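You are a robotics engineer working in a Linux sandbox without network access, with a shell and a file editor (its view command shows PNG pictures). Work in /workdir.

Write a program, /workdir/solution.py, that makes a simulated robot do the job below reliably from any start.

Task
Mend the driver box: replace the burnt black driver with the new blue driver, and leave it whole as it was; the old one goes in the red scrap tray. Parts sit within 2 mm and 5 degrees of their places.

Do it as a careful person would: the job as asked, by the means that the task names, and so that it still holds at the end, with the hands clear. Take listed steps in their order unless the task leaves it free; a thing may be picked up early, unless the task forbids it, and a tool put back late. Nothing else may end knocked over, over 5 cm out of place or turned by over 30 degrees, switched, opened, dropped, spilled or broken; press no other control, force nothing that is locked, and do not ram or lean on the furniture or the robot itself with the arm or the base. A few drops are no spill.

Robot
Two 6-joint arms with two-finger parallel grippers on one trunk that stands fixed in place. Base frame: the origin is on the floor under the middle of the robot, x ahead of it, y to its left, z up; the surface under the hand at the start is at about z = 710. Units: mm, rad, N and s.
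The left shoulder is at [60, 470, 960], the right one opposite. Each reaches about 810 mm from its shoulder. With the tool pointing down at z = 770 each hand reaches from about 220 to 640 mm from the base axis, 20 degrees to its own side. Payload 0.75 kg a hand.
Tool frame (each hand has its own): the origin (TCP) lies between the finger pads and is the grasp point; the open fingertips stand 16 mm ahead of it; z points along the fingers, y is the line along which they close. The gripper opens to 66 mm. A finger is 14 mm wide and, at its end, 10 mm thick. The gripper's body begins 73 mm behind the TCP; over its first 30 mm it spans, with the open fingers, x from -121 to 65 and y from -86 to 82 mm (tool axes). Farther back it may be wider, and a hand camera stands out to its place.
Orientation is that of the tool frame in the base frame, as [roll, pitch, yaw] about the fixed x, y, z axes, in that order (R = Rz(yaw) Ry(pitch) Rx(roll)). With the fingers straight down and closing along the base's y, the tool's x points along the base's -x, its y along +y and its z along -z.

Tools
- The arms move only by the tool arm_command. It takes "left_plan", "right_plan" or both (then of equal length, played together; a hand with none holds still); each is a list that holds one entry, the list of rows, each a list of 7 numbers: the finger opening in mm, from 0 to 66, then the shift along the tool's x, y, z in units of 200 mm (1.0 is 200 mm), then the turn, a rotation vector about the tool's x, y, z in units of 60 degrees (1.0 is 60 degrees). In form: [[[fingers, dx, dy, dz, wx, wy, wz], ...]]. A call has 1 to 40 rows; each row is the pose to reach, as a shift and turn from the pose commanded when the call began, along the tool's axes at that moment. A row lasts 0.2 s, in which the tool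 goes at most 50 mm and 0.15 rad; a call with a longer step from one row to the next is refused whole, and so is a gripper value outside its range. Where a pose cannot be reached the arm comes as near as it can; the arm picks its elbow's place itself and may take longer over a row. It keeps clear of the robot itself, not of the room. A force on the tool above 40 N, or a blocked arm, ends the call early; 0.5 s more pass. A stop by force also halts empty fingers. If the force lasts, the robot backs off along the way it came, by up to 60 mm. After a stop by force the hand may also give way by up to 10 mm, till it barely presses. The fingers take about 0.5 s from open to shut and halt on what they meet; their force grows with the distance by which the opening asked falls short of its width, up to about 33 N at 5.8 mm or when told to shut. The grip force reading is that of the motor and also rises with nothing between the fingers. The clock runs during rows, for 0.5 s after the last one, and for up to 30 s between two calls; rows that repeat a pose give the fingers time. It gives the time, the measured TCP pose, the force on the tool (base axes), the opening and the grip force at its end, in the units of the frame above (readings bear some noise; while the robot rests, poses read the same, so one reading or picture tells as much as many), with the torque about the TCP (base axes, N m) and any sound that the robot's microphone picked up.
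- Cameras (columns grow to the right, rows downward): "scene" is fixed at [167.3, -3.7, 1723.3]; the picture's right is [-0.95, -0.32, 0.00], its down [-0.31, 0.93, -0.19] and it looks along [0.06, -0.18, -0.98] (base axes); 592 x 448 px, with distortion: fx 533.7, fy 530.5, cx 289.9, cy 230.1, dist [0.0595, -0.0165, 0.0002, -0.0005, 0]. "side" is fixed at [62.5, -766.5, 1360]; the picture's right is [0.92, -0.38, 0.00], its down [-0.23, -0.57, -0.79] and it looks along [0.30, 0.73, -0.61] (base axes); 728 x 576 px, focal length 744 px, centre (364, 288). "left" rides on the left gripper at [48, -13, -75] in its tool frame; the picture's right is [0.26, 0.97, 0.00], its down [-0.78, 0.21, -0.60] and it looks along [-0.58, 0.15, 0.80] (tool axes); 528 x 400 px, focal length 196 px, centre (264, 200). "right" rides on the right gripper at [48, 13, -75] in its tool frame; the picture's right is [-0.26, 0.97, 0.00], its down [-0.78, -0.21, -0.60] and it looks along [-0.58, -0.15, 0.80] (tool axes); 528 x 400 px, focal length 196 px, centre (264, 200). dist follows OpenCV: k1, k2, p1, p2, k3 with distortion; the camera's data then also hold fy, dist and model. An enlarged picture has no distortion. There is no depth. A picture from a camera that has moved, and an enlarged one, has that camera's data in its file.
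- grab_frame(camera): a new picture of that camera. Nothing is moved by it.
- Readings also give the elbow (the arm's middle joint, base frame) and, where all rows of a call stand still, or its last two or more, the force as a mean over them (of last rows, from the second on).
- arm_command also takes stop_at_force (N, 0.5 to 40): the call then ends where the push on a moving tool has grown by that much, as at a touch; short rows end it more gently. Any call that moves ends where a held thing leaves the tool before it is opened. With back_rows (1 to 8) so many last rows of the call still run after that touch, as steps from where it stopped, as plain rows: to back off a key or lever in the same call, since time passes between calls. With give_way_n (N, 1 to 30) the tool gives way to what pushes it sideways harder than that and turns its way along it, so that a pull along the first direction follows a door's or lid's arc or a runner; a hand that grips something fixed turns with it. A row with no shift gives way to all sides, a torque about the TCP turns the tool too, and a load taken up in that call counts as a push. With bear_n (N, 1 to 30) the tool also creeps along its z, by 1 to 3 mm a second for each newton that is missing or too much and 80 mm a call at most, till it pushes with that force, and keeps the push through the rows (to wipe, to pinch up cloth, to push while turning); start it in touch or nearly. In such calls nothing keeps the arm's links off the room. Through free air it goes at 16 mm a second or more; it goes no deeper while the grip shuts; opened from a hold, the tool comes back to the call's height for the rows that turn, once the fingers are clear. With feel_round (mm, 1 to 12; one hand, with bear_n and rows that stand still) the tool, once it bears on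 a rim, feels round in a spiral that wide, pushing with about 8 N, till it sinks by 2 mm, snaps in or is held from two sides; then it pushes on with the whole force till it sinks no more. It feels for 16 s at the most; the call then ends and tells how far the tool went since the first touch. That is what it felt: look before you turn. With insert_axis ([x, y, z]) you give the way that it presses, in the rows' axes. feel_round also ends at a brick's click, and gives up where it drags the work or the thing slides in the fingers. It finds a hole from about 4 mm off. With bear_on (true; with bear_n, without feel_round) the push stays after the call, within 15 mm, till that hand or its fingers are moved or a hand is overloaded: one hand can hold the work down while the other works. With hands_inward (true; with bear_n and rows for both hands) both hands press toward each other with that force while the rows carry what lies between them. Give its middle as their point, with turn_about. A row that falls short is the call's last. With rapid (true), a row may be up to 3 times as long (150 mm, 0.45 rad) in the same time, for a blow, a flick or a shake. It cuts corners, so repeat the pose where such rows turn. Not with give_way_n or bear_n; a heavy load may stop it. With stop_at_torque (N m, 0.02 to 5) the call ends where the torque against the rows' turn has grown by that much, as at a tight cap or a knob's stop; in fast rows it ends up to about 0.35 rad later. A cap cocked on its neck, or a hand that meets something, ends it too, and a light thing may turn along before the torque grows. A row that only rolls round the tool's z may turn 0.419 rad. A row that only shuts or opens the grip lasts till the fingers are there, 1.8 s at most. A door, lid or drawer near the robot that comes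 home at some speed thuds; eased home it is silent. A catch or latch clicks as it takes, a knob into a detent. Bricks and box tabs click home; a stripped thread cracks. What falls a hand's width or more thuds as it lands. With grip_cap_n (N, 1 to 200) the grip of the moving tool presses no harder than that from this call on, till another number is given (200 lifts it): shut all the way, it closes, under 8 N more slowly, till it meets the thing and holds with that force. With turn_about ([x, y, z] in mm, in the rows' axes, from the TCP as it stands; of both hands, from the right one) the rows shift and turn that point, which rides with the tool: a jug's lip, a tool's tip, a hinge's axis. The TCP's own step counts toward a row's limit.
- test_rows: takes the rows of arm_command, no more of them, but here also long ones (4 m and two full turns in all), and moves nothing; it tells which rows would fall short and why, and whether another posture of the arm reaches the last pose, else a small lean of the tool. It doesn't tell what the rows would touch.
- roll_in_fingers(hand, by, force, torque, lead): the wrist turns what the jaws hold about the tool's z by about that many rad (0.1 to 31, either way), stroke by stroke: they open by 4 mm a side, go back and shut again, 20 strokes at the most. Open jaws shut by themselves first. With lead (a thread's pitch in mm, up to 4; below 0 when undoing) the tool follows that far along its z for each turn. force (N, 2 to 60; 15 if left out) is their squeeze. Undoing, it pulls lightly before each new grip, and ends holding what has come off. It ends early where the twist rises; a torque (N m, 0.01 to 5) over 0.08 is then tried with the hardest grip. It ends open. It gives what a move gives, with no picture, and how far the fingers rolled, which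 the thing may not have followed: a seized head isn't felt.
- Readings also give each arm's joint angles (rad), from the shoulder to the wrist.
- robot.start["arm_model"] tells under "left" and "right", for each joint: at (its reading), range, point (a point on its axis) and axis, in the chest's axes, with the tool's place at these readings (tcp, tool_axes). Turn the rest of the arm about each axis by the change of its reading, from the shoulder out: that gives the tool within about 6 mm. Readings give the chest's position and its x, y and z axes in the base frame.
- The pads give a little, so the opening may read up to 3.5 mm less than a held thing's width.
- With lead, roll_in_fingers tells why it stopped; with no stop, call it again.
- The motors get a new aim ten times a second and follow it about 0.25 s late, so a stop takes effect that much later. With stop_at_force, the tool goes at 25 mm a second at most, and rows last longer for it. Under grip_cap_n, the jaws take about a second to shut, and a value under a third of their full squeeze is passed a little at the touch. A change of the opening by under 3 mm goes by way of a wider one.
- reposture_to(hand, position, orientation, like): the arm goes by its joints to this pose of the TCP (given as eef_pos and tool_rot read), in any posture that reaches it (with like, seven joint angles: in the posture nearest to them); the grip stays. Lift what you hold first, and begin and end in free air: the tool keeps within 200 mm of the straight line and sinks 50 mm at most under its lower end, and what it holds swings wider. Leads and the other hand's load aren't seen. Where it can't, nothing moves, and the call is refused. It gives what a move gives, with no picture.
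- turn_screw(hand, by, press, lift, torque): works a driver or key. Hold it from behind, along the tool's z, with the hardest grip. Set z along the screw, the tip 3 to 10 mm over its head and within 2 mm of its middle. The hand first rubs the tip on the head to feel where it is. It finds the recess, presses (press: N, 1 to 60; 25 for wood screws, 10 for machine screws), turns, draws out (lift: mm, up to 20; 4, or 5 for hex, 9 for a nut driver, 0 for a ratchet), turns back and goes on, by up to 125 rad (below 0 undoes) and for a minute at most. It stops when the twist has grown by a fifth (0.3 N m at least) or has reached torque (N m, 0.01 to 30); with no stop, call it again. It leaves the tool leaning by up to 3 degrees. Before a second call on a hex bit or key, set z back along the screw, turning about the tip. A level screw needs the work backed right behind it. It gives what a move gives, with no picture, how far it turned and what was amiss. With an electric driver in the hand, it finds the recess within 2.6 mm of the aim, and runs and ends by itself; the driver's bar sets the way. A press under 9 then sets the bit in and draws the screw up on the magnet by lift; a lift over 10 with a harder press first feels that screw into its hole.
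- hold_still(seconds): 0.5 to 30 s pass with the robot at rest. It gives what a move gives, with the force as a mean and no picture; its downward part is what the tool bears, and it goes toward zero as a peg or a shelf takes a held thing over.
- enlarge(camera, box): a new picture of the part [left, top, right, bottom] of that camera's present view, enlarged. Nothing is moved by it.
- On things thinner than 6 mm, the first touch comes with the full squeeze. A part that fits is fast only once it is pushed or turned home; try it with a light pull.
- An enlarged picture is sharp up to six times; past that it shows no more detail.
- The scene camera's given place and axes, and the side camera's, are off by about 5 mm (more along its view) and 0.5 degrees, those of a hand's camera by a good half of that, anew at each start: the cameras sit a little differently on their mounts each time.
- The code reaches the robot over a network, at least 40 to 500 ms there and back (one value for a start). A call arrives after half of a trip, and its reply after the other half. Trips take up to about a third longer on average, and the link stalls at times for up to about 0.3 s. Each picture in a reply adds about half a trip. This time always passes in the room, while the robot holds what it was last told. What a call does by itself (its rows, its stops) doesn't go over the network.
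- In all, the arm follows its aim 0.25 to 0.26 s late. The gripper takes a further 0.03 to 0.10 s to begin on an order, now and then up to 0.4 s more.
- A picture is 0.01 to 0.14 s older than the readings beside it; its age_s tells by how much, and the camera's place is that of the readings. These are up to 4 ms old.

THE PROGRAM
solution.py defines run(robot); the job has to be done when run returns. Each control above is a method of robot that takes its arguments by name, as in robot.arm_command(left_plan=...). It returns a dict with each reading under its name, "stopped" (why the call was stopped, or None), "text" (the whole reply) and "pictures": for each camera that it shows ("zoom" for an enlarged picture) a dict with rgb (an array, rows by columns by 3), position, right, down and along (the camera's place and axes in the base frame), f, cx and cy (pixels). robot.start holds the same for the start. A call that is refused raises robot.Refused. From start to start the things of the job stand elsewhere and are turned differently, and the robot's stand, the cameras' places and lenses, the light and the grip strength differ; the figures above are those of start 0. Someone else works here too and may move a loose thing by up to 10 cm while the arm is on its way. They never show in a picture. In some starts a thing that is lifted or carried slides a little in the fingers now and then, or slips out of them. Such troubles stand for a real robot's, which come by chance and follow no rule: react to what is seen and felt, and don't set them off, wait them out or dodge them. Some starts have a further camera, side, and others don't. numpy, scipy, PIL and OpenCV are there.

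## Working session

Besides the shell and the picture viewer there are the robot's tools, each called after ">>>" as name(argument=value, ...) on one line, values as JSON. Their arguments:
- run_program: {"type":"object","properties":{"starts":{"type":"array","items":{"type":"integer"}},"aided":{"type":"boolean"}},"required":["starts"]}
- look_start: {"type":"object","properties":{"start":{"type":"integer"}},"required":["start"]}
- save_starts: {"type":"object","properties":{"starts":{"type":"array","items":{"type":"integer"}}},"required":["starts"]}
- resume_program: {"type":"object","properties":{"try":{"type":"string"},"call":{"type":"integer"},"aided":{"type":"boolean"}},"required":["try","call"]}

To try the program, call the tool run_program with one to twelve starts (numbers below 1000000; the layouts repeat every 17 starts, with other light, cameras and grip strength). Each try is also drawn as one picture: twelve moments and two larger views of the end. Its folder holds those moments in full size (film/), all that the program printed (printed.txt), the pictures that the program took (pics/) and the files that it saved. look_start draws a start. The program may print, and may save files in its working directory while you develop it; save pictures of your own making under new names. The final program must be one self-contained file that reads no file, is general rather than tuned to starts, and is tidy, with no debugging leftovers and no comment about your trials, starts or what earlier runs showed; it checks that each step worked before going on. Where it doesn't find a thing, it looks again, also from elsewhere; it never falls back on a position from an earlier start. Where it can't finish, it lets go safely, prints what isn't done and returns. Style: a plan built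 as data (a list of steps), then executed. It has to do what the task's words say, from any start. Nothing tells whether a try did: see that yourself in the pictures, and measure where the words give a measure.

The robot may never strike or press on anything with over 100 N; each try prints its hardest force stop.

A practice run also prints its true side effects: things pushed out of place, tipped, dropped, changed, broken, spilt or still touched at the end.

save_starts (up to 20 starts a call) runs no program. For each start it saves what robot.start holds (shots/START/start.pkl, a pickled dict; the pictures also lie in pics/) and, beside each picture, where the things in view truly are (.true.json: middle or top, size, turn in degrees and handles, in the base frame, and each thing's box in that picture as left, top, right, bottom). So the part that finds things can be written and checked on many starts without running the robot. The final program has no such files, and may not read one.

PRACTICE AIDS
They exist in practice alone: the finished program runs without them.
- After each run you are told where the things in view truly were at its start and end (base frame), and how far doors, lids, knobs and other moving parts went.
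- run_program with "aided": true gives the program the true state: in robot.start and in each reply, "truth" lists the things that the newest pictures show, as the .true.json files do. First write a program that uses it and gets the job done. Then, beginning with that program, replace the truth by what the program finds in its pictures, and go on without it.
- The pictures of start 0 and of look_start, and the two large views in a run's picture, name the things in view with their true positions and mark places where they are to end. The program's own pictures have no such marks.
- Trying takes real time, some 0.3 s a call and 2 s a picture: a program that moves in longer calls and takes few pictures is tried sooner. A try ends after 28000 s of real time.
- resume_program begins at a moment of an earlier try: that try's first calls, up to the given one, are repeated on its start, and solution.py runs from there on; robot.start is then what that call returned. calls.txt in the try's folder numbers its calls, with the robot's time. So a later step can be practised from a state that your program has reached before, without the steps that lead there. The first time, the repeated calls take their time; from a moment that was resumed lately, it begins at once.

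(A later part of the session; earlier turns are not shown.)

```bash
cd /workdir && wc -l src/* && ls runs | tail -20
```

```text
   82 src/a_geometry.py
  426 src/b_vision.py
  149 src/c_models.py
   61 src/d_kinematics.py
  205 src/e_hand.py
  144 src/f_bench.py
  167 src/g_planner.py
  290 src/h_looking.py
  404 src/i_job.py
 1928 total
019_start12
019_start3
020_start102
020_start103
020_start104
020_start105
020_start106
020_start108
021_start105
021_start107
021_start108
021_start109
021_start110
021_start111
022_start108
022_start112
022_start113
022_start114
022_start115
022_start116
```

```bash
cd /workdir && cat src/g_planner.py
```

```text
# ---------------------------------------------------------------- choosing hands, grasps and ways

Carry = namedtuple("Carry", "hand grasp place final")
HOVER = 30.0
REGRASP_COST = 4.0


@lru_cache
def hand_points(opening):
    """Points all over the hand (x, y, z, the room each needs, the further room it likes to have)."""
    points = []
    for back, side in product((0, 4, 9, 15, 22, 30, 40, 50, 60), (-1, 1)):
        xs = np.linspace(-5 - 0.4 * back, 5 + 0.19 * back + max(0.0, 0.4 * (back - 35)), 3)
        points += [(x, side * (opening / 2 + y), 16 - back) for x in xs for y in (0.1 * back, 1.7 + 0.46 * back)]
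    points += product((-38, 26), np.linspace(-84, 84, 7), (-72, -95))
    points += [(x, y, z) for x, z in ((42, -80), (56, -74), (63, -85)) for y in (-20, 0, 20)]
    points += [(x, y, z) for x, z in ((-70, -105), (-110, -90), (-121, -106), (-78, -135)) for y in (-22, 0, 22)]
    points += product((-35, 35), (-40, 40), (-135, -180, -225))
    points = np.array(points, np.float32)
    back = np.minimum(16 - points[:, 2:], 110)
    return np.hstack([points, 0.5 + 0.06 * back, 2.5 + 0.15 * back])


def part_points(part, T=np.eye(4), room=3.0):
    """The same for the outline of a part at a pose."""
    spans = [np.linspace(a, b, int((b - a) / 25) + 2) for a, b in zip(part.shape.corners[0], part.shape.corners[-1])]
    points = apply(T, list(product(*spans)))
    return np.hstack([points, np.full((len(points), 2), (room, 12.0))])


def room_left(poses, points, solids):
    """For each pose: below 0 if the points would hit a solid, 1 if they have all the room they like."""
    poses, points = np.asarray(poses, np.float32), np.asarray(points, np.float32)
    extent = np.linalg.norm(points[:, :3], axis=1).max() + 25
    least = np.ones(len(poses), np.float32)
    for T, half in solids:
        local = inverse(T).astype(np.float32) @ poses
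        near = np.flatnonzero(((np.abs(local[:, :3, 3]) - half).max(1) < extent) & (least >= 0))
        for batch in np.array_split(near, len(near) // 2000 + 1):
            gaps = np.abs(local[batch, :3, :3] @ points[:, :3].T + local[batch, :3, 3:]) - np.float32(half)[:, None]
            least[batch] = np.minimum(least[batch], ((gaps.max(1) - points[:, 3]) / points[:, 4]).min(1, initial=1))
    return least


def efforts(hand, poses, opening, solids):
    """How hard each pose of the fingers is to take up from above; infinite if it can't be."""
    cost = np.full(len(poses), np.inf)
    able = np.flatnonzero(poses[:, 2, 2] < -0.45)
    if len(able):
        reads = hand.as_read(poses[able])
        strain = np.maximum(hand.chain.strain(reads), hand.chain.strain(raised(reads, HOVER)))
        able, strain = able[strain <= 1], strain[strain <= 1]
        room = room_left(poses[able], hand_points(opening), solids)
        cost[able] = np.where(room < 0, np.inf, 2 * strain ** 2 + 2 * (1 - room) ** 2 + 1 + poses[able, 2, 2])
    return cost


def grasp_efforts(hand, places, grasps, solids):
    """The efforts of holding a part at each place (rows) with each grasp (columns)."""
    costs = np.empty((len(places), len(grasps)))
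    for opening in {grasp.opening for grasp in grasps}:
        columns = [k for k, grasp in enumerate(grasps) if grasp.opening == opening]
        poses = np.array(places)[:, None] @ np.array([grasps[k].pose for k in columns])
        costs[:, columns] = efforts(hand, poses.reshape(-1, 4, 4), opening, solids).reshape(len(places), -1)
    return costs


def free_places(bench, part, rests, most):
    """Poses for a part on free spots of the table near the box."""
    spots = bench.table[np.argsort(np.linalg.norm(bench.table - bench.box[:2, 3], axis=1))]
    poses = np.array([[flat_pose(x, y, TABLE_Z, yaw) for yaw in np.radians(range(0, 360, 30))] for x, y in spots])
    if not len(poses):
        return []
    room = room_left(poses.reshape(-1, 4, 4), part_points(part, room=15.0), bench.solids(part)[1:])
    free = room.reshape(len(spots), -1) >= 0
    if part is bench.hood:
        for end in -55, 55:
            ends = (poses @ (0, end, 0, 1))[..., None, :2]
            free &= np.linalg.norm(ends - spots, axis=-1).min(-1) < 25
    free[np.cumsum(free.any(1)) > most] = False
    return [T @ rest for T in poses[free] for rest in rests]


def plan_carry(bench, hands, part, goals, goal_costs=0.0, plug=False):
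    """The first carry of the cheapest way to bring a part to one of the goals, with stops to change the grip."""
    solids, start = bench.solids(part), bench.pose_of(part)
    grasps = part.grasps + ([part.grasp._replace(pose=inverse(part.hold))] if part.hand else [])
    own, weak = np.array([g.cost for g in grasps]), np.where([g.firm for g in grasps], 0, np.inf)

    def table(places):
        return np.array([grasp_efforts(hand, places, grasps, solids) for hand in hands])

    if part.hand:
        take = np.full((len(hands), len(grasps)), np.inf)
        take[hands.index(part.hand), -1] = 0
    else:
        take = table([start])[:, 0] + own + (weak if part.plugged else 0)
    finish = table(goals) + np.reshape(goal_costs, (-1, 1)) + (weak + own if plug else 0)
    places, onward = list(goals), finish
    if (take + finish.min(1)).min() > REGRASP_COST + 1 and np.isfinite(take).any():
        rests, leans = (part.stops[:1], []) if start[2, 2] > 0.7 else (part.stops, part.leans)
        stops = free_places(bench, part, rests + leans, 24)
        if stops:
            at_stops = table(stops) + np.array([[length((T - bench.box)[:2, 3]) / 400] for T in stops])
            kind = np.arange(len(stops)) % len(rests + leans)
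            leaning = kind >= len(rests)
            places += stops
            for _ in range(3):
                from_stop = (at_stops + own + onward.min(1)[:, None]).min((0, 2))
                from_stop = from_stop[np.arange(len(stops)) - kind * leaning] + 0.3 * leaning
                onward = np.concatenate([finish, at_stops + from_stop[:, None] + REGRASP_COST], 1)
    turning = np.array([length(turn_vector(inverse(start) @ place)) for place in places])
    total = take[:, None] + onward + 0.25 * turning[:, None]
    if not np.isfinite(total.min()):
        part.doubted = True
        raise Trouble(f"no hand can carry the {part.name} from where it is")
    h, p, g = np.unravel_index(total.argmin(), total.shape)
    return Carry(hands[h], grasps[g], places[p], p < len(goals))


def plan_lookout(bench, hands, point, distance, facing=None):
    """A hand and a pose from which its camera has a point in the free part of its picture."""
    angles = list(product(np.radians(range(-180, 180, 15)), np.radians(range(-20, 50, 10))))
    costs, choices = [], []
    for hand in hands:
        eye = apply(inverse(hand.fingers), hand.camera.eye)
        seen = eye + distance * (0.9 * hand.camera.axes[2] - 0.42 * hand.camera.axes[1])
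        poses = np.array([pose(point, pointing_down(*pair)) @ pose(-seen) for pair in angles])
        askew = 0 if facing is None else 3 * (1 - np.cos(np.array(angles)[:, 0] - facing))
        turning = 0.1 * np.abs(hand.chain.joints(hand.as_read(poses)) - hand.joints).max(1)
        costs += list(efforts(hand, poses, OPEN, bench.solids()) + askew + turning + 3 * (1 + poses[:, 2, 2]))
        choices += [(hand, T) for T in poses]
    if not np.isfinite(min(costs)):
        raise Trouble("no hand can get a view of the place")
    return choices[int(np.argmin(costs))]


def plan_way(bench, hand, goal, load=None, opening=None):
    """Poses that lead the fingers up from where they are, over all things and down to a goal."""
    points = hand_points(round(max(hand.width, opening or 0)))
    if load:
        points = np.vstack([points, part_points(load, load.hold)])
    solids, ends, ways = bench.solids(load), (hand.pose, goal), []
    for level, pull_in in product((BOARD_Z + 55, BOARD_Z + 110, BOARD_Z + 190), (0, 70, 150)):
        tops = [raised(T, max(0.0, level - apply(T, points[:, :3])[:, 2].min())) for T in ends]
        knots = [hand.chain.joints(hand.as_read(T)) for T in tops]
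        if pull_in:
            inward = [hand.chain.shoulder[:2] - T[:2, 3] for T in tops]
            near = [shifted(T, (*(pull_in * way / length(way)), 0)) for T, way in zip(tops, inward)]
            knots[1:1] = [hand.chain.joints(hand.as_read(T)) for T in near]
        way = [ends[0], tops[0]]
        for a, b in zip(knots, knots[1:]):
            count = int(np.ceil(np.abs((b - a) * (4.5, 4.5, 3.5, 2, 2, 1.1)).max() / 0.26)) + 1
            way += [hand.as_seen(hand.chain.forward(q)[0]) for q in np.linspace(a, b, count + 1)[1:-1]]
        way += [tops[1], goal]
        dense = np.array([T for A, B in zip(way, way[1:]) for T in between(A, B, 12.0, 0.1)])
        apart = np.min([np.abs(dense - T)[:, :3] @ (60, 60, 60, 1) for T in ends], axis=0).max(1)
        room = room_left(dense[apart > 20], points, solids).min(initial=1)
        ways.append((min(room, 0.4), -len(ways), way[1:]))
        if room >= 0.4:
            break
    room, _, way = max(ways, key=lambda entry: entry[:2])
    if room < -0.3:
        raise Trouble(f"the {hand.side} hand has no free way")
    return way
```

```bash
cd /workdir && cat src/i_job.py
```

```text
# ---------------------------------------------------------------- handling


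def moved(A, B):
    twist = twist_between(A, B)
    return length(twist[:3]) > 12 or length(twist[3:]) > 0.15


class Job:
    def __init__(self, robot):
        self.hands = [Hand(robot, side) for side in ("left", "right")]
        self.cameras = [FixedCamera(robot, name) for name in ("scene", "side") if name in robot.start["pictures"]]
        self.bench = Bench()

    # ------------------------------------------------------------ going about

    def load(self, hand):
        """The part that a hand holds. One that has left the fingers is noted as lost."""
        for part in self.bench.parts:
            if part.hand is hand:
                if hand.width > part.grasp.width - 5:
                    return part
                part.last_pose, part.hand = hand.pose @ part.hold, None
                raise Trouble(f"the {part.name} slipped out of the fingers")

    def go(self, hand, goal, opening=None):
        hand.move(*plan_way(self.bench, hand, goal, self.load(hand), opening), opening=opening)
        self.load(hand)

    def park(self, hand):
        side = 1 if hand.side == "left" else -1
        place = pose((300, 340 * side, 1020), pointing_down(-side * np.radians(50), np.radians(25)))
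        if length((hand.pose - place)[:3, 3]) > 45:
            self.go(hand, place)

    def travel(self, hand, goal, opening=None):
        """Take a hand to a pose, with the other one out of the way."""
        self.park(self.hands[hand is self.hands[0]])
        self.go(hand, goal, opening)

    def look_from_above(self, point, distance, facing=None):
        free = [hand for hand in self.hands if not self.load(hand)]
        hand, lookout = plan_lookout(self.bench, free, point, distance, facing)
        self.travel(hand, lookout, OPEN)
        return hand

    # ------------------------------------------------------------ looking

    def survey(self):
        """Find the box, sight each free hand on it, and find the trays, the leaflet and the bare table."""
        bench = self.bench
        for hand in self.hands:
            self.park(hand)
        for camera in self.cameras + self.hands:
            views = [camera.look()]
            fit = find_box(bench, views[0], *WHOLE_BENCH)
            if fit is not None:
                break
        else:
            raise Trouble("the box is nowhere to be seen")
        bench.box = on_level(fit.pose, BOARD_Z)
        bench.table = bare_table(bench, views[0])
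        for hand in self.hands:
            if not self.load(hand):
                self.travel(hand, plan_lookout(bench, [hand], bench.box[:3, 3], 280, 0.0)[1], OPEN)
                if len(hand.finger_views) < 3:
                    hand.find_fingers()
                views.append(see_box(bench, hand, hand.look()))
        bench.scrap_tray = bench.spares_tray = bench.leaflet = None
        bench.scrap_tray = find_flat(bench, SCRAP_PATTERN, views, *WHOLE_BENCH)
        bench.spares_tray = find_flat(bench, SPARES_PATTERN, views, *WHOLE_BENCH)
        bench.leaflet = find_flat(bench, LEAFLET_PATTERN, views, *WHOLE_BENCH, np.radians(range(-45, 46, 3)))

    def search(self, part):
        """Find a part whose place isn't known: with the fixed cameras, then with the hands from place to place."""
        bench = self.bench
        if part.last_pose is None:
            part.last_pose = bench.box
        for hand in self.hands:
            self.park(hand)
        before = part.last_pose
        if any(find_loose(bench, part, camera, 450) for camera in self.cameras):
            part.confirmed = not moved(before, part.pose)
            return
        for x, y, facing in ((0, 0, None), (60, 0, np.pi / 2), (60, 0, -np.pi / 2), (0, 180, None), (0, -180, None)):
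            point = np.array([*(part.last_pose[:2, 3] + (x, y)), TABLE_Z])
            if find_loose(bench, part, self.look_from_above(point, 260, facing), 450):
                return
        raise Trouble(f"the {part.name} is nowhere to be seen")

    def observe(self, hand, part):
        """Renew a part's pose from a hand that is near it. From some sides a part hardly shows; it is then taken
        to be where the fixed cameras have seen it again."""
        if part.plugged:
            see_box(self.bench, hand, hand.look())
        elif not find_loose(self.bench, part, hand, 140) and not part.confirmed:
            part.doubted = True
            raise Trouble(f"the {part.name} is not where it was")

    def close_view(self, part, hand):
        """A view of a part near its home, with enough of the box to tell where that is."""
        if part is self.bench.hood:
            return hand.look()
        nearby = apply(self.bench.box @ part.home, list(product((-25, 45), (-45, 45), (0, 20))))
        return hand.look(np.vstack([nearby, apply(self.bench.pose_of(part), part.shape.corners)]))

    def offset(self, part):
        """Measure how far a held part is from its home, along and about the box's axes."""
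        bench, hand = self.bench, part.hand
        self.load(hand)
        view = self.close_view(part, hand)
        if not see_hold(bench, part, view):
            raise Trouble(f"the {part.name} sits badly in the fingers")
        see_box(bench, hand, view, (5, 3, 2, 1, 0.6))
        return twist_between(part.home, inverse(bench.box) @ bench.pose_of(part))

    # ------------------------------------------------------------ taking and leaving

    def reach_for(self, part, hand, grasp):
        """Bring the open fingers round a part. Tells whether it lay where it was thought to."""
        expected = self.bench.pose_of(part)
        top = apply(expected, part.shape.corners)[:, 2].max()
        for distance in max(60.0, top + 40 - (expected @ grasp.pose)[2, 3]), 24.0:
            goal = backed(self.bench.pose_of(part) @ grasp.pose, distance)
            if distance > 24:
                self.travel(hand, goal, grasp.opening)
            else:
                hand.move(goal, pace=12)
            self.observe(hand, part)
            if moved(expected, self.bench.pose_of(part)):
                return False
        hand.descend(self.bench.pose_of(part) @ grasp.pose)
        return True

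    def take(self, part, hand, grasp):
        hand.ease()
        hand.grip(SHUT)
        if not -4 < hand.width - grasp.width < 2:
            width = hand.width
            self.withdraw(hand, grasp.opening)
            raise Trouble(f"the fingers shut to {width:.0f} mm, which is not on the {part.name}")
        resting_at = self.bench.pose_of(part)
        part.hand, part.grasp, part.hold, part.plugged, part.pose = hand, grasp, inverse(grasp.pose), False, None
        if over(CLOSED_BOX, self.bench.box, resting_at[:3, 3]):
            self.unplug(part)
        hand.move(raised(resting_at @ grasp.pose, 40), pace=10, touching=True)
        self.load(hand)

    def unplug(self, part):
        """Pull harder bit by bit, so that the hand doesn't fly up when the part lets go."""
        hand, gripped = part.hand, part.hand.pose
        hand.heard = ""
        for pull in 4, 7, 10, 13, 17, 22:
            hand.push(gripped, pull)
            self.load(hand)
            if "pop" in hand.heard or hand.pose[2, 3] > gripped[2, 3] + 6:
                return
        part.hand, part.plugged = None, True
        hand.ease()
        self.withdraw(hand, part.grasp.opening)
        raise Trouble(f"the {part.name} does not come off")

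    def withdraw(self, hand, opening):
        hand.grip(opening)
        hand.move(raised(hand.pose, 45), pace=10, touching=True)

    def let_go(self, part):
        hand = part.hand
        part.pose = part.last_pose = self.bench.pose_of(part)
        part.hand, part.doubted = None, False
        self.withdraw(hand, part.grasp.opening)

    def set_down(self, part, place):
        """Lower a held part till the surface bears it, and let go."""
        hand = part.hand
        goal = place @ inverse(part.hold)
        hand.move(raised(goal, 12), pace=10)
        for depth in (4, 9, 14, 19):
            hand.move(raised(goal, -depth), pace=4, touching=True)
            self.load(hand)
            if hand.pose[2, 3] > goal[2, 3] - depth + 2.5:
                break
        hand.ease()
        self.let_go(part)
        part.pose = part.last_pose = self.bench.settled(part, part.pose)

    def plug_in(self, part):
        """Lower a held part onto its home till it touches squarely, then push till it clicks. The catch is weak,
        so the hand keeps leaning on the part a little till the fingers are open."""
        bench, hand = self.bench, part.hand

        def over_home(x, y, z):
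            return bench.box @ pose((x, y, z)) @ part.home @ inverse(part.hold)

        lead = np.zeros(2)
        for failures in range(8):
            hand.move(over_home(*lead, part.touch + 9), pace=8)
            if not failures:
                self.offset(part)
            hand.heard = ""
            hand.move(over_home(*lead, part.touch - 2), pace=4, touching=True)
            miss = self.offset(part)
            if np.all(np.abs(miss[[0, 1, 3, 4, 5]]) < part.leeway):
                for push in 8, 13, 19:
                    hand.push(over_home(*miss[:2], 0), -push)
                    if hand.latched:
                        break
                hand.push(hand.pose, -0.5)
                if hand.latched:
                    return self.let_go(part)
            lead -= 0.7 * np.clip(miss[:2], -3, 3)
        raise Trouble(f"the {part.name} does not go in")

    def check_seated(self, part, hand):
        bench, part.plugged = self.bench, True
        view = see_box(bench, hand, self.close_view(part, hand))
        fitting = fit_slotted if part is bench.hood else fit_shape
        home = bench.box @ part.home
        fit = fitting(part.shape, home, [view], (3, 2, 1, 0.6), [2] * 3 + [0.04] * 3, bench.bodies(part))
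        off = twist_between(home, fit.pose)
        if not hand.latched or fit.share < 0.5 or length(off[:3]) > 2 or length(off[3:]) > np.radians(5):
            part.plugged = False
            raise Trouble(f"the {part.name} is not fast in its place")

    def pick_up(self, part, hand, grasp):
        try:
            if self.reach_for(part, hand, grasp):
                self.take(part, hand, grasp)
        except Trouble:
            part.distrust(grasp)
            part.doubted = True
            raise
        finally:
            part.confirmed = False
        self.check_hold(part)

    def check_hold(self, part):
        """The burnt driver is as dark as the fingers, and need not land precisely."""
        if part.hand and part is not self.bench.burnt:
            see_hold(self.bench, part, part.hand.look(apply(self.bench.pose_of(part), part.shape.corners * 1.5)))

    def bring(self, part, goals, arrived, plug=False, before_leaving=None):
        """Carry a part to one of the places that goals() gives with their costs, changing the grip if need be,
        till arrived() says that it is there."""
        bench = self.bench
        for _ in range(16):
            if part.missing:
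                self.search(part)
            if not part.hand and arrived():
                return
            hand, grasp, place, final = plan_carry(bench, self.hands, part, *goals(), plug)
            if not part.hand:
                self.pick_up(part, hand, grasp)
                continue
            self.travel(hand, raised(place @ inverse(part.hold), part.hover))
            if final and plug:
                self.offset(part)
                if not moved(place, bench.box @ part.home):
                    self.plug_in(part)
                    self.check_seated(part, hand)
            elif not final or not before_leaving or before_leaving(hand):
                self.check_hold(part)
                self.set_down(part, place)
                self.observe(hand, part)
        raise Trouble(f"the {part.name} does not get to its place")

    def plug(self, part):
        self.bring(part, lambda: ([self.bench.box @ part.home], 0.0), lambda: part.plugged, plug=True)

    # ------------------------------------------------------------ the steps

    def look_round(self):
        for hand in self.hands:
            if not hand.finger_views:
                hand.find_fingers()
                self.park(hand)
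                hand.find_fingers()
        for camera in self.cameras:
            camera.view = camera.look()
        self.survey()
        self.search(self.bench.spare)

    def take_hood_off(self):
        bench, hood = self.bench, self.bench.hood

        def goals():
            places = free_places(bench, hood, hood.stops[:1], 60)
            if not places:
                raise Trouble("the table has no room for the hood")
            xy = np.array(places)[:, :2, 3]
            to_spare, to_box = (np.linalg.norm(xy - T[:2, 3], axis=1) for T in (bench.spare.last_pose, bench.box))
            return places, np.maximum(0, 190 - to_spare) / 40 + to_box / 300 + np.maximum(0, 170 - abs(xy[:, 1])) / 100

        def stands_aside():
            T = bench.pose_of(hood)
            return T[2, 2] > 0.98 and room_left([T], part_points(hood, room=6.0), bench.solids(hood)[1:])[0] >= 0

        self.bring(hood, goals, stands_aside)

    def find_burnt_driver(self):
        see_slots(self.bench, self.look_from_above(self.bench.box[:3, 3], 200, yaw_of(self.bench.box)))

    def scrap_burnt_driver(self):
        bench, burnt = self.bench, self.bench.burnt

        def tray():
            if bench.scrap_tray is None:
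                raise Trouble("the scrap tray is nowhere to be seen")
            return bench.scrap_tray

        def goals():
            spots = list(product(((0, 0), (-12, 0), (12, 0), (0, -15), (0, 15)), range(0, 360, 30), burnt.stops))
            return ([tray() @ flat_pose(*xy, TRAY_FLOOR, np.radians(yaw)) @ rest for xy, yaw, rest in spots],
                    [length(xy) / 20 + 2 * (1 - rest[2, 2]) for xy, _, rest in spots])

        def lies_in_tray():
            middle = apply(inverse(tray()) @ bench.pose_of(burnt), BURNT_DRIVER.middle)
            return bool(np.all(middle < (42, 47, 30)) and np.all(middle[:2] > (-42, -47)))

        def tray_is_below(hand):
            expected, bench.scrap_tray = tray(), None
            bench.scrap_tray = find_flat(bench, SCRAP_PATTERN, [hand.look()], expected[:2, 3], (140, 140))
            return length((tray() - expected)[:3, 3]) < 12

        self.bring(burnt, goals, lies_in_tray, before_leaving=tray_is_below)

    def fit_new_driver(self):
        self.plug(self.bench.spare)

    def put_hood_back(self):
        self.plug(self.bench.hood)

    def clear_hands(self):
        for hand in self.hands:
            self.park(hand)

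    # ------------------------------------------------------------ when something has gone wrong

    def free_hands(self):
        """Note what the hands have lost, and lift them away from the things."""
        for hand in self.hands:
            attempt(self.load, hand)
            if hand.pose[2, 3] < BOARD_Z + 70:
                opening = hand.opening if self.load(hand) else min(OPEN, max(hand.opening, hand.width + 8))
                hand.ease()
                hand.grip(opening)
                hand.move(raised(hand.pose, 35), pace=10, touching=True)

    def find_lost_parts(self):
        for part in self.bench.parts:
            if part.last_pose is not None and part.missing:
                self.search(part)

    def recover(self):
        for remedy in self.free_hands, self.find_lost_parts, self.survey:
            attempt(remedy)

    def lay_down(self, part):
        place = plan_carry(self.bench, self.hands, part, free_places(self.bench, part, part.rests, 24)).place
        self.travel(part.hand, raised(place @ inverse(part.hold), part.hover))
        self.set_down(part, place)

    def give_up(self):
        attempt(self.free_hands)
        for part in self.bench.parts:
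            for _ in range(2):
                if part.hand:
                    attempt(self.lay_down, part)
        attempt(self.clear_hands)


def attempt(action, *arguments):
    """Do something, and tell whether it worked."""
    try:
        action(*arguments)
    except Trouble as trouble:
        print(f"trouble: {trouble}")
        return False
    return True


PLAN = [("find the box, the trays and the new driver", Job.look_round),
        ("take the hood off and set it down", Job.take_hood_off),
        ("find the burnt driver", Job.find_burnt_driver),
        ("put the burnt driver in the scrap tray", Job.scrap_burnt_driver),
        ("plug the new driver in", Job.fit_new_driver),
        ("put the hood back", Job.put_hood_back),
        ("move the hands clear", Job.clear_hands)]
ATTEMPTS = 7


def run(robot):
    job = Job(robot)
    for number, (words, step) in enumerate(PLAN):
        for failures in range(ATTEMPTS):
            if failures:
                job.recover()
            if attempt(step, job):
                print(f"done: {words}")
                break
        else:
            job.give_up()
            print("not done: " + "; ".join(words for words, _ in PLAN[number:]))
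            return
```

```bash
cd /workdir && cat src/a_geometry.py src/c_models.py src/d_kinematics.py
```

```text
from collections import namedtuple
from copy import copy
from functools import lru_cache
from itertools import product

import cv2
import numpy as np
from scipy.spatial import ConvexHull
from scipy.spatial.transform import Rotation

# ---------------------------------------------------------------- poses (4 x 4 matrices, mm)

UP = np.array([0.0, 0.0, 1.0])


def turn(vector):
    return Rotation.from_rotvec(vector).as_matrix()


def turn_vector(matrix):
    return Rotation.from_matrix(matrix[:3, :3]).as_rotvec()


def pose(position=(0, 0, 0), rotation=None):
    T = np.eye(4)
    T[:3, 3] = position
    if rotation is not None:
        T[:3, :3] = rotation
    return T


def flat_pose(x, y, z, yaw=0.0):
    return pose((x, y, z), turn((0, 0, yaw)))


def inverse(T):
    return pose(-T[:3, :3].T @ T[:3, 3], T[:3, :3].T)


def apply(T, points):
    return np.asarray(points, float) @ T[:3, :3].T + T[:3, 3]


def shifted(T, shift):
    return pose(shift) @ T


def raised(T, height):
    return shifted(T, (0, 0, height))


def nudged(T, twist, about=None):
    """T shifted by twist[:3] and turned by twist[3:] (base axes) about a point, by default its origin."""
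    about = T[:3, 3] if about is None else about
    R = turn(twist[3:])
    return pose(about + twist[:3] - R @ about, R) @ T


def twist_between(A, B, point=(0, 0, 0)):
    """The shift of a point of A's frame, and the turn, that take A to B (base axes)."""
    return np.r_[apply(B, point) - apply(A, point), turn_vector(B[:3, :3] @ A[:3, :3].T)]


def between(A, B, reach, angle):
    """Evenly spaced poses after A up to B, no farther apart than reach (mm) and angle (rad)."""
    twist = twist_between(A, B)
    count = max(1, int(np.ceil(max(length(twist[:3]) / reach, length(twist[3:]) / angle))))
    return [nudged(A, twist * (k + 1) / count) for k in range(count)]


def yaw_of(T):
    return np.arctan2(T[1, 0], T[0, 0])


def on_level(T, z):
    return flat_pose(*T[:2, 3], z, yaw_of(T))


def length(vector):
    return float(np.linalg.norm(vector))


# ---------------------------------------------------------------- the things of the job (mm)

TABLE_Z = 710.0
BOARD_Z = TABLE_Z + 42.0
TRAY_FLOOR = 4.0
SLOTS = (-57.0, -19.0, 19.0, 57.0)
SEAT_Z = 3.0
PIN_LENGTH = 5.9
SINK_MIDDLE = 1.05
DRIVER_HEIGHT = 24.75
HOOD_HEIGHT = 35.0


def driver_blocks(burnt=False, pins=True):
    """A driver stands on the tips of its pins; its yellow end points along -x."""
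    sink, board = (DARK, DARK) if burnt else (BLUE, RED)
    blocks = [(-11.95, 11.95, -9, 9, 8.4, 9.9, board, True),
              (-11.95, -6.85, -9, 9, 9.9, 9.95, YELLOW, True),
              (-11, -7.4, -1.8, 1.8, 9.9, 11.2, SCREEN, False),
              (-5.85, 7.95, -6.46, 6.46, 9.9, 13.4, sink, True)]
    blocks += [(-5.85, 7.95, y - 0.68, y + 0.68, 13.4, DRIVER_HEIGHT, sink, True) for y in np.linspace(-5.78, 5.78, 5)]
    for y in (-6.35, 6.35):
        blocks.append((-10.2, 10.2, y - 1.27, y + 1.27, PIN_LENGTH, 8.4, DARK, True))
        if pins:
            blocks.append((-9.3, 9.3, y - 0.4, y + 0.4, 0, PIN_LENGTH, SCREEN, False))
    return blocks


def placed(blocks, x, y, z):
    return [tuple(np.add(b[:6], (x, x, y, y, z, z))) + b[6:] for b in blocks]


@lru_cache
def box_shape(drivers):
    """The box's origin is the middle of its board. drivers: "good", "unknown" or None for each slot."""
    blocks = [(-55, 55, -100, 100, -42, -1.6, METAL, False), (-49.8, 49.8, -94.6, 94.6, -1.6, 0, GREEN, True)]
    blocks += [(-20.2, 20.2, y - 2.35, y + 2.35, 0, 8.2, DARK, True) for y in (-78.8, 78.8)]
    for y, driver in zip(SLOTS, drivers):
        slot = [(-18.1, -12.95, -9.6, 9.6, 0, 0.05, YELLOW, True),
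                (33.15, 43.05, -13, 3.9, 0, 8.75, WHITE, True),
                (34, 43, 8, 17, 0, 11.3, SCREEN, False)]
        slot += [(-11.5, 11.5, row - 2.3, row + 2.3, 0, 8.55, DARK, True) for row in (-6.35, 6.35)]
        if driver == "unknown":
            slot.append((-12.5, 12.5, -9.5, 9.5, 8.6, SEAT_Z + DRIVER_HEIGHT, SCREEN, False))
        elif driver:
            slot += placed(driver_blocks(pins=False), 0, 0, SEAT_Z)
        blocks += placed(slot, 0, y, 0)
    return Shape(blocks)


def hood_blocks(slots=True):
    """The hood stands on its open side, with its slotted top up."""
    x, y, z = 21.6, 82.6, HOOD_HEIGHT - 2.4
    blocks = [(-24, 24, -85, 85, z, HOOD_HEIGHT, WHITE, True), (-x, x, -y, y, z - 0.03, z, SHADE, False)]
    for side in (-1, 1):
        blocks += [(*sorted((side * x, side * 24)), -85, 85, 0, z, WHITE, True),
                   (-x, x, *sorted((side * y, side * 85)), 0, z, WHITE, True),
                   (side * x - 0.03, side * x + 0.03, -y, y, 0.03, z, SHADE, False),
                   (-x, x, side * y - 0.03, side * y + 0.03, 0.03, z, SHADE, False)]
    return blocks + [(-15, 15, y - 2, y + 2, z - 0.06, HOOD_HEIGHT + 0.03, HOLE, slots) for y in range(-70, 71, 10)]


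def finger_shape(opening, material=DARK):
    """The last 30 mm of both fingers, about the point between their pads."""
    hulls = []
    for side in (-1, 1):
        corners = []
        for back in (0, 30):
            front, rear = 4.94 + 0.19 * back, -4.94 - 0.36 * back
            inner, outer = opening / 2 - 0.17 + 0.106 * back, opening / 2 + 1.51 + 0.458 * back
            outline = ((front, inner), (front, outer), (rear, outer), (rear, inner))
            corners += [(x, side * (y + 0.011 * x), 16 - back + 0.043 * x) for x, y in outline]
        edges = [(i, (i + 1) % 4) for i in range(4)] + [(i, i + 4) for i in range(4)]
        hulls.append((np.array(corners), material, edges))
    return Shape(hulls=hulls)


def finger_screen(opening):
    """All that the fingers may hide from their own camera."""
    hulls = []
    for side in (-1, 1):
        corners = []
        for back, inner, outer, front, rear in ((-0.6, -0.6, 2.2, 5.4, -5.6), (30, 2.2, 16.5, 11.2, -17),
                                                (45, 3.5, 36, 19, -40), (70, 5, 50, 24, -70)):
            corners += [(x, side * (opening / 2 + y), 16 - back) for x in (front, rear) for y in (inner, outer)]
        hulls += [(np.array(corners[k:k + 8]), SCREEN, []) for k in (0, 4, 8)]
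    return Shape(hulls=hulls)


def tray_shape(x, y, height):
    walls = [(s * x - 1.5, s * x + 1.5, -y, y, 0, height, METAL, False) for s in (-1, 1)]
    walls += [(-x, x, s * y - 1.5, s * y + 1.5, 0, height, METAL, False) for s in (-1, 1)]
    return Shape(walls + [(-x, x, -y, y, 0, TRAY_FLOOR, METAL, False)])


SCRAP_TRAY = tray_shape(48.5, 53.5, 25)
SPARES_TRAY = tray_shape(38.5, 43.5, 9)
PLATFORM = Shape([(-500, 188, -999, 999, TABLE_Z, 835, NOTHING, False)])
NEW_DRIVER = Shape(driver_blocks(), spacing=0.5)
BURNT_DRIVER = Shape(driver_blocks(burnt=True), spacing=0.5)
HOOD = Shape(hood_blocks())
CLOSED_BOX = Shape(box_shape((None,) * 4).blocks + hood_blocks())
OUTLINES = {HOOD: Shape(hood_blocks(slots=False)),
            CLOSED_BOX: Shape(box_shape((None,) * 4).blocks + hood_blocks(slots=False))}


def ring(x, y, z):
    return [(x, y, z), (-x, y, z), (-x, -y, z), (x, -y, z), (x, y, z)]


def on_leaflet(*points):
    """Points of the leaflet's sheet, each given by how far it is to the left and up from the middle of its foot."""
    return [(up * np.sin(LEAFLET_LEAN), left, up * np.cos(LEAFLET_LEAN)) for left, up in points]


LEAFLET_LEAN = 0.468
BOX_PATTERN = pattern(GREEN, [[(28, -90, 0), (-45, -90, 0), (-45, 90, 0), (28, 90, 0)], [(-32, -85, 0), (-32, 85, 0)],
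                              [(47, -90, 0), (47, 90, 0)]],
                      [ring(60, 105, 0), ring(14, 76, HOOD_HEIGHT), [(38, -62, 7), (38, 60, 7)]])
HOOD_PATTERN = pattern(BUSY, [ring(21, 83, HOOD_HEIGHT), ring(21, 83, 14)], [ring(48, 108, 14)], 9.0)
SCRAP_PATTERN = pattern(RED, [ring(44, 49, 25), ring(30, 35, 14)], [ring(60, 65, 25), ring(60, 65, 0)], 8.0)
SPARES_PATTERN = pattern(GREEN, [ring(35, 40, 7), ring(20, 25, 7)], [ring(47, 52, 7)], 8.0)
LEAFLET_PATTERN = pattern(
    GREEN, [on_leaflet((178, 215), (90, 188)), on_leaflet((165, 232), (85, 212)), on_leaflet((42, 212), (-46, 187)),
            on_leaflet((-88, 207), (-178, 183)), on_leaflet((174, 82), (48, 43), (28, 86)),
            on_leaflet((-18, 29), (-183, 29), (-183, 104), (-18, 104), (-18, 29))],
    [on_leaflet((195, 150), (-195, 150)), on_leaflet((195, 285), (-195, 285)), on_leaflet((3, 15), (3, 130)),
     on_leaflet((155, 110), (55, 82)), on_leaflet((-35, 66), (-170, 66)), on_leaflet((190, 45), (90, 15)),
     on_leaflet((200, 20), (200, 270)), on_leaflet((-202, 20), (-202, 270))])
LEAFLET = Shape(hulls=[(np.array([(x, y, z) for x, z in ((-12, 0), (134, 285), (200, 0)) for y in (-220, 220)]),
                        NOTHING, [])])


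def resting(blocks, axis, degrees):
    """A part's pose when it has rolled over by an angle and lies on a level surface."""
    R = turn(np.radians(degrees) * np.eye(3)[axis])
    corners = np.array([corner for b in blocks for corner in product(b[0:2], b[2:4], b[4:6])])
    middle = R @ (corners.min(0) + corners.max(0)) / 2
    return pose((*-middle[:2], -(corners @ R[2]).min()), R)


DRIVER_STOPS = [resting(driver_blocks(), *roll) for roll in ((0, 0), (0, 99.7), (0, -99.7), (1, 105), (1, -112.3))]
DRIVER_RESTS = DRIVER_STOPS + [resting(driver_blocks(), *roll) for roll in [*product((0, 1), (-74, 74)), (0, 180)]]
DRIVER_LEANS = [resting(driver_blocks(), *roll) for roll in ((0, 15), (0, -15), (1, 20), (1, -20))]
HOOD_STOPS = [resting(hood_blocks(), 0, degrees) for degrees in (0, 90, -90)]
HOOD_ROLLS = [resting(hood_blocks(), 1, degrees) for degrees in range(0, 360, 30)]
HOOD_RESTS = HOOD_STOPS + HOOD_ROLLS[3::3]


# ---------------------------------------------------------------- the arms' kinematics

DOWN = np.diag([-1.0, 1.0, -1.0])


def pointing_down(heading=0.0, tilt=0.0):
    """A tool orientation: the hand camera looks along heading, and tilt swings the fingers that way too."""
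    return turn((0, 0, heading)) @ DOWN @ turn((0, -tilt, 0))


class Chain:
    """An arm with a ball wrist, elbow up. Its joints: swing, shoulder, elbow, forearm roll, wrist, hand roll."""

    FLANGE = turn((0, -np.pi / 2, 0)) @ DOWN

    def __init__(self, start, side):
        model = start["arm_model"][side]
        chest = pose(start["chest position"], np.array(start["chest axes"], float).T)
        _, shoulder, _, elbow, _, wrist, _ = apply(chest, model["point"])
        self.shoulder = shoulder
        self.upper_arm, self.forearm = length(elbow - shoulder), length(wrist - elbow)
        self.hand = length(apply(chest, model["tcp"]) - wrist)
        self.most_bend, self.most_roll = model["range"][5][1], model["range"][6][1]
        self.most_dip = np.arcsin((shoulder - elbow)[2] / self.upper_arm) + model["range"][1][1] - model["at"][1]

    def span(self, T):
        return T[..., :3, 3] - self.hand * T[..., :3, 2] - self.shoulder

    def joints(self, T):
        """The joint angles for one tool pose or an array of them."""
        x, y, z = np.moveaxis(self.span(T), -1, 0)
        a, b = self.upper_arm, self.forearm
        elbow = np.arccos(np.clip((x * x + y * y + z * z - a * a - b * b) / (2 * a * b), -1, 0.9995))
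        swing = np.arctan2(y, x)
        shoulder = -np.arctan2(z, np.hypot(x, y)) - np.arctan2(b * np.sin(elbow), a + b * np.cos(elbow))
        forearm = Rotation.from_euler("ZY", np.stack([swing, shoulder + elbow], -1)).as_matrix()
        M = np.swapaxes(forearm, -1, -2) @ T[..., :3, :3] @ self.FLANGE.T
        wrist = np.arctan2(M[..., 1, 0], -M[..., 2, 0]), np.arccos(np.clip(M[..., 0, 0], -1, 1))
        return np.stack([swing, shoulder, elbow, *wrist, np.arctan2(M[..., 0, 1], M[..., 0, 2])], -1)

    def forward(self, joints):
        """The tool's pose and its Jacobian (mm, rad)."""
        R, point, axes, points = np.eye(3), self.shoulder, [], []
        links = (0, self.upper_arm, self.forearm, 0, 0, self.hand)
        for axis, angle, link in zip(np.eye(3)[[2, 1, 1, 0, 1, 0]], joints, links):
            axes.append(R @ axis)
            points.append(point)
            R = R @ turn(axis * angle)
            point = point + link * R[:, 0]
        return pose(point, R @ self.FLANGE), np.hstack([np.cross(axes, point - np.array(points)), axes]).T

    def strain(self, T):
        """0 for an easy pose, 1 at the bounds of what the arm does well, more beyond them."""
        span = np.linalg.norm(self.span(T), axis=-1)
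        _, dip, _, twist, bend, roll = np.moveaxis(self.joints(T), -1, 0)
        full = self.upper_arm + self.forearm
        return np.max([(span - full + 66) / 52, (290 - span) / 80, (dip - self.most_dip + 0.25) / 0.22,
                       (np.abs(twist) - 0.8) / 0.7, (0.7 - bend) / 0.4, (bend - self.most_bend + 0.4) / 0.28,
                       (np.abs(roll) - self.most_roll + 0.6) / 0.42, np.zeros_like(span)], axis=0)
```

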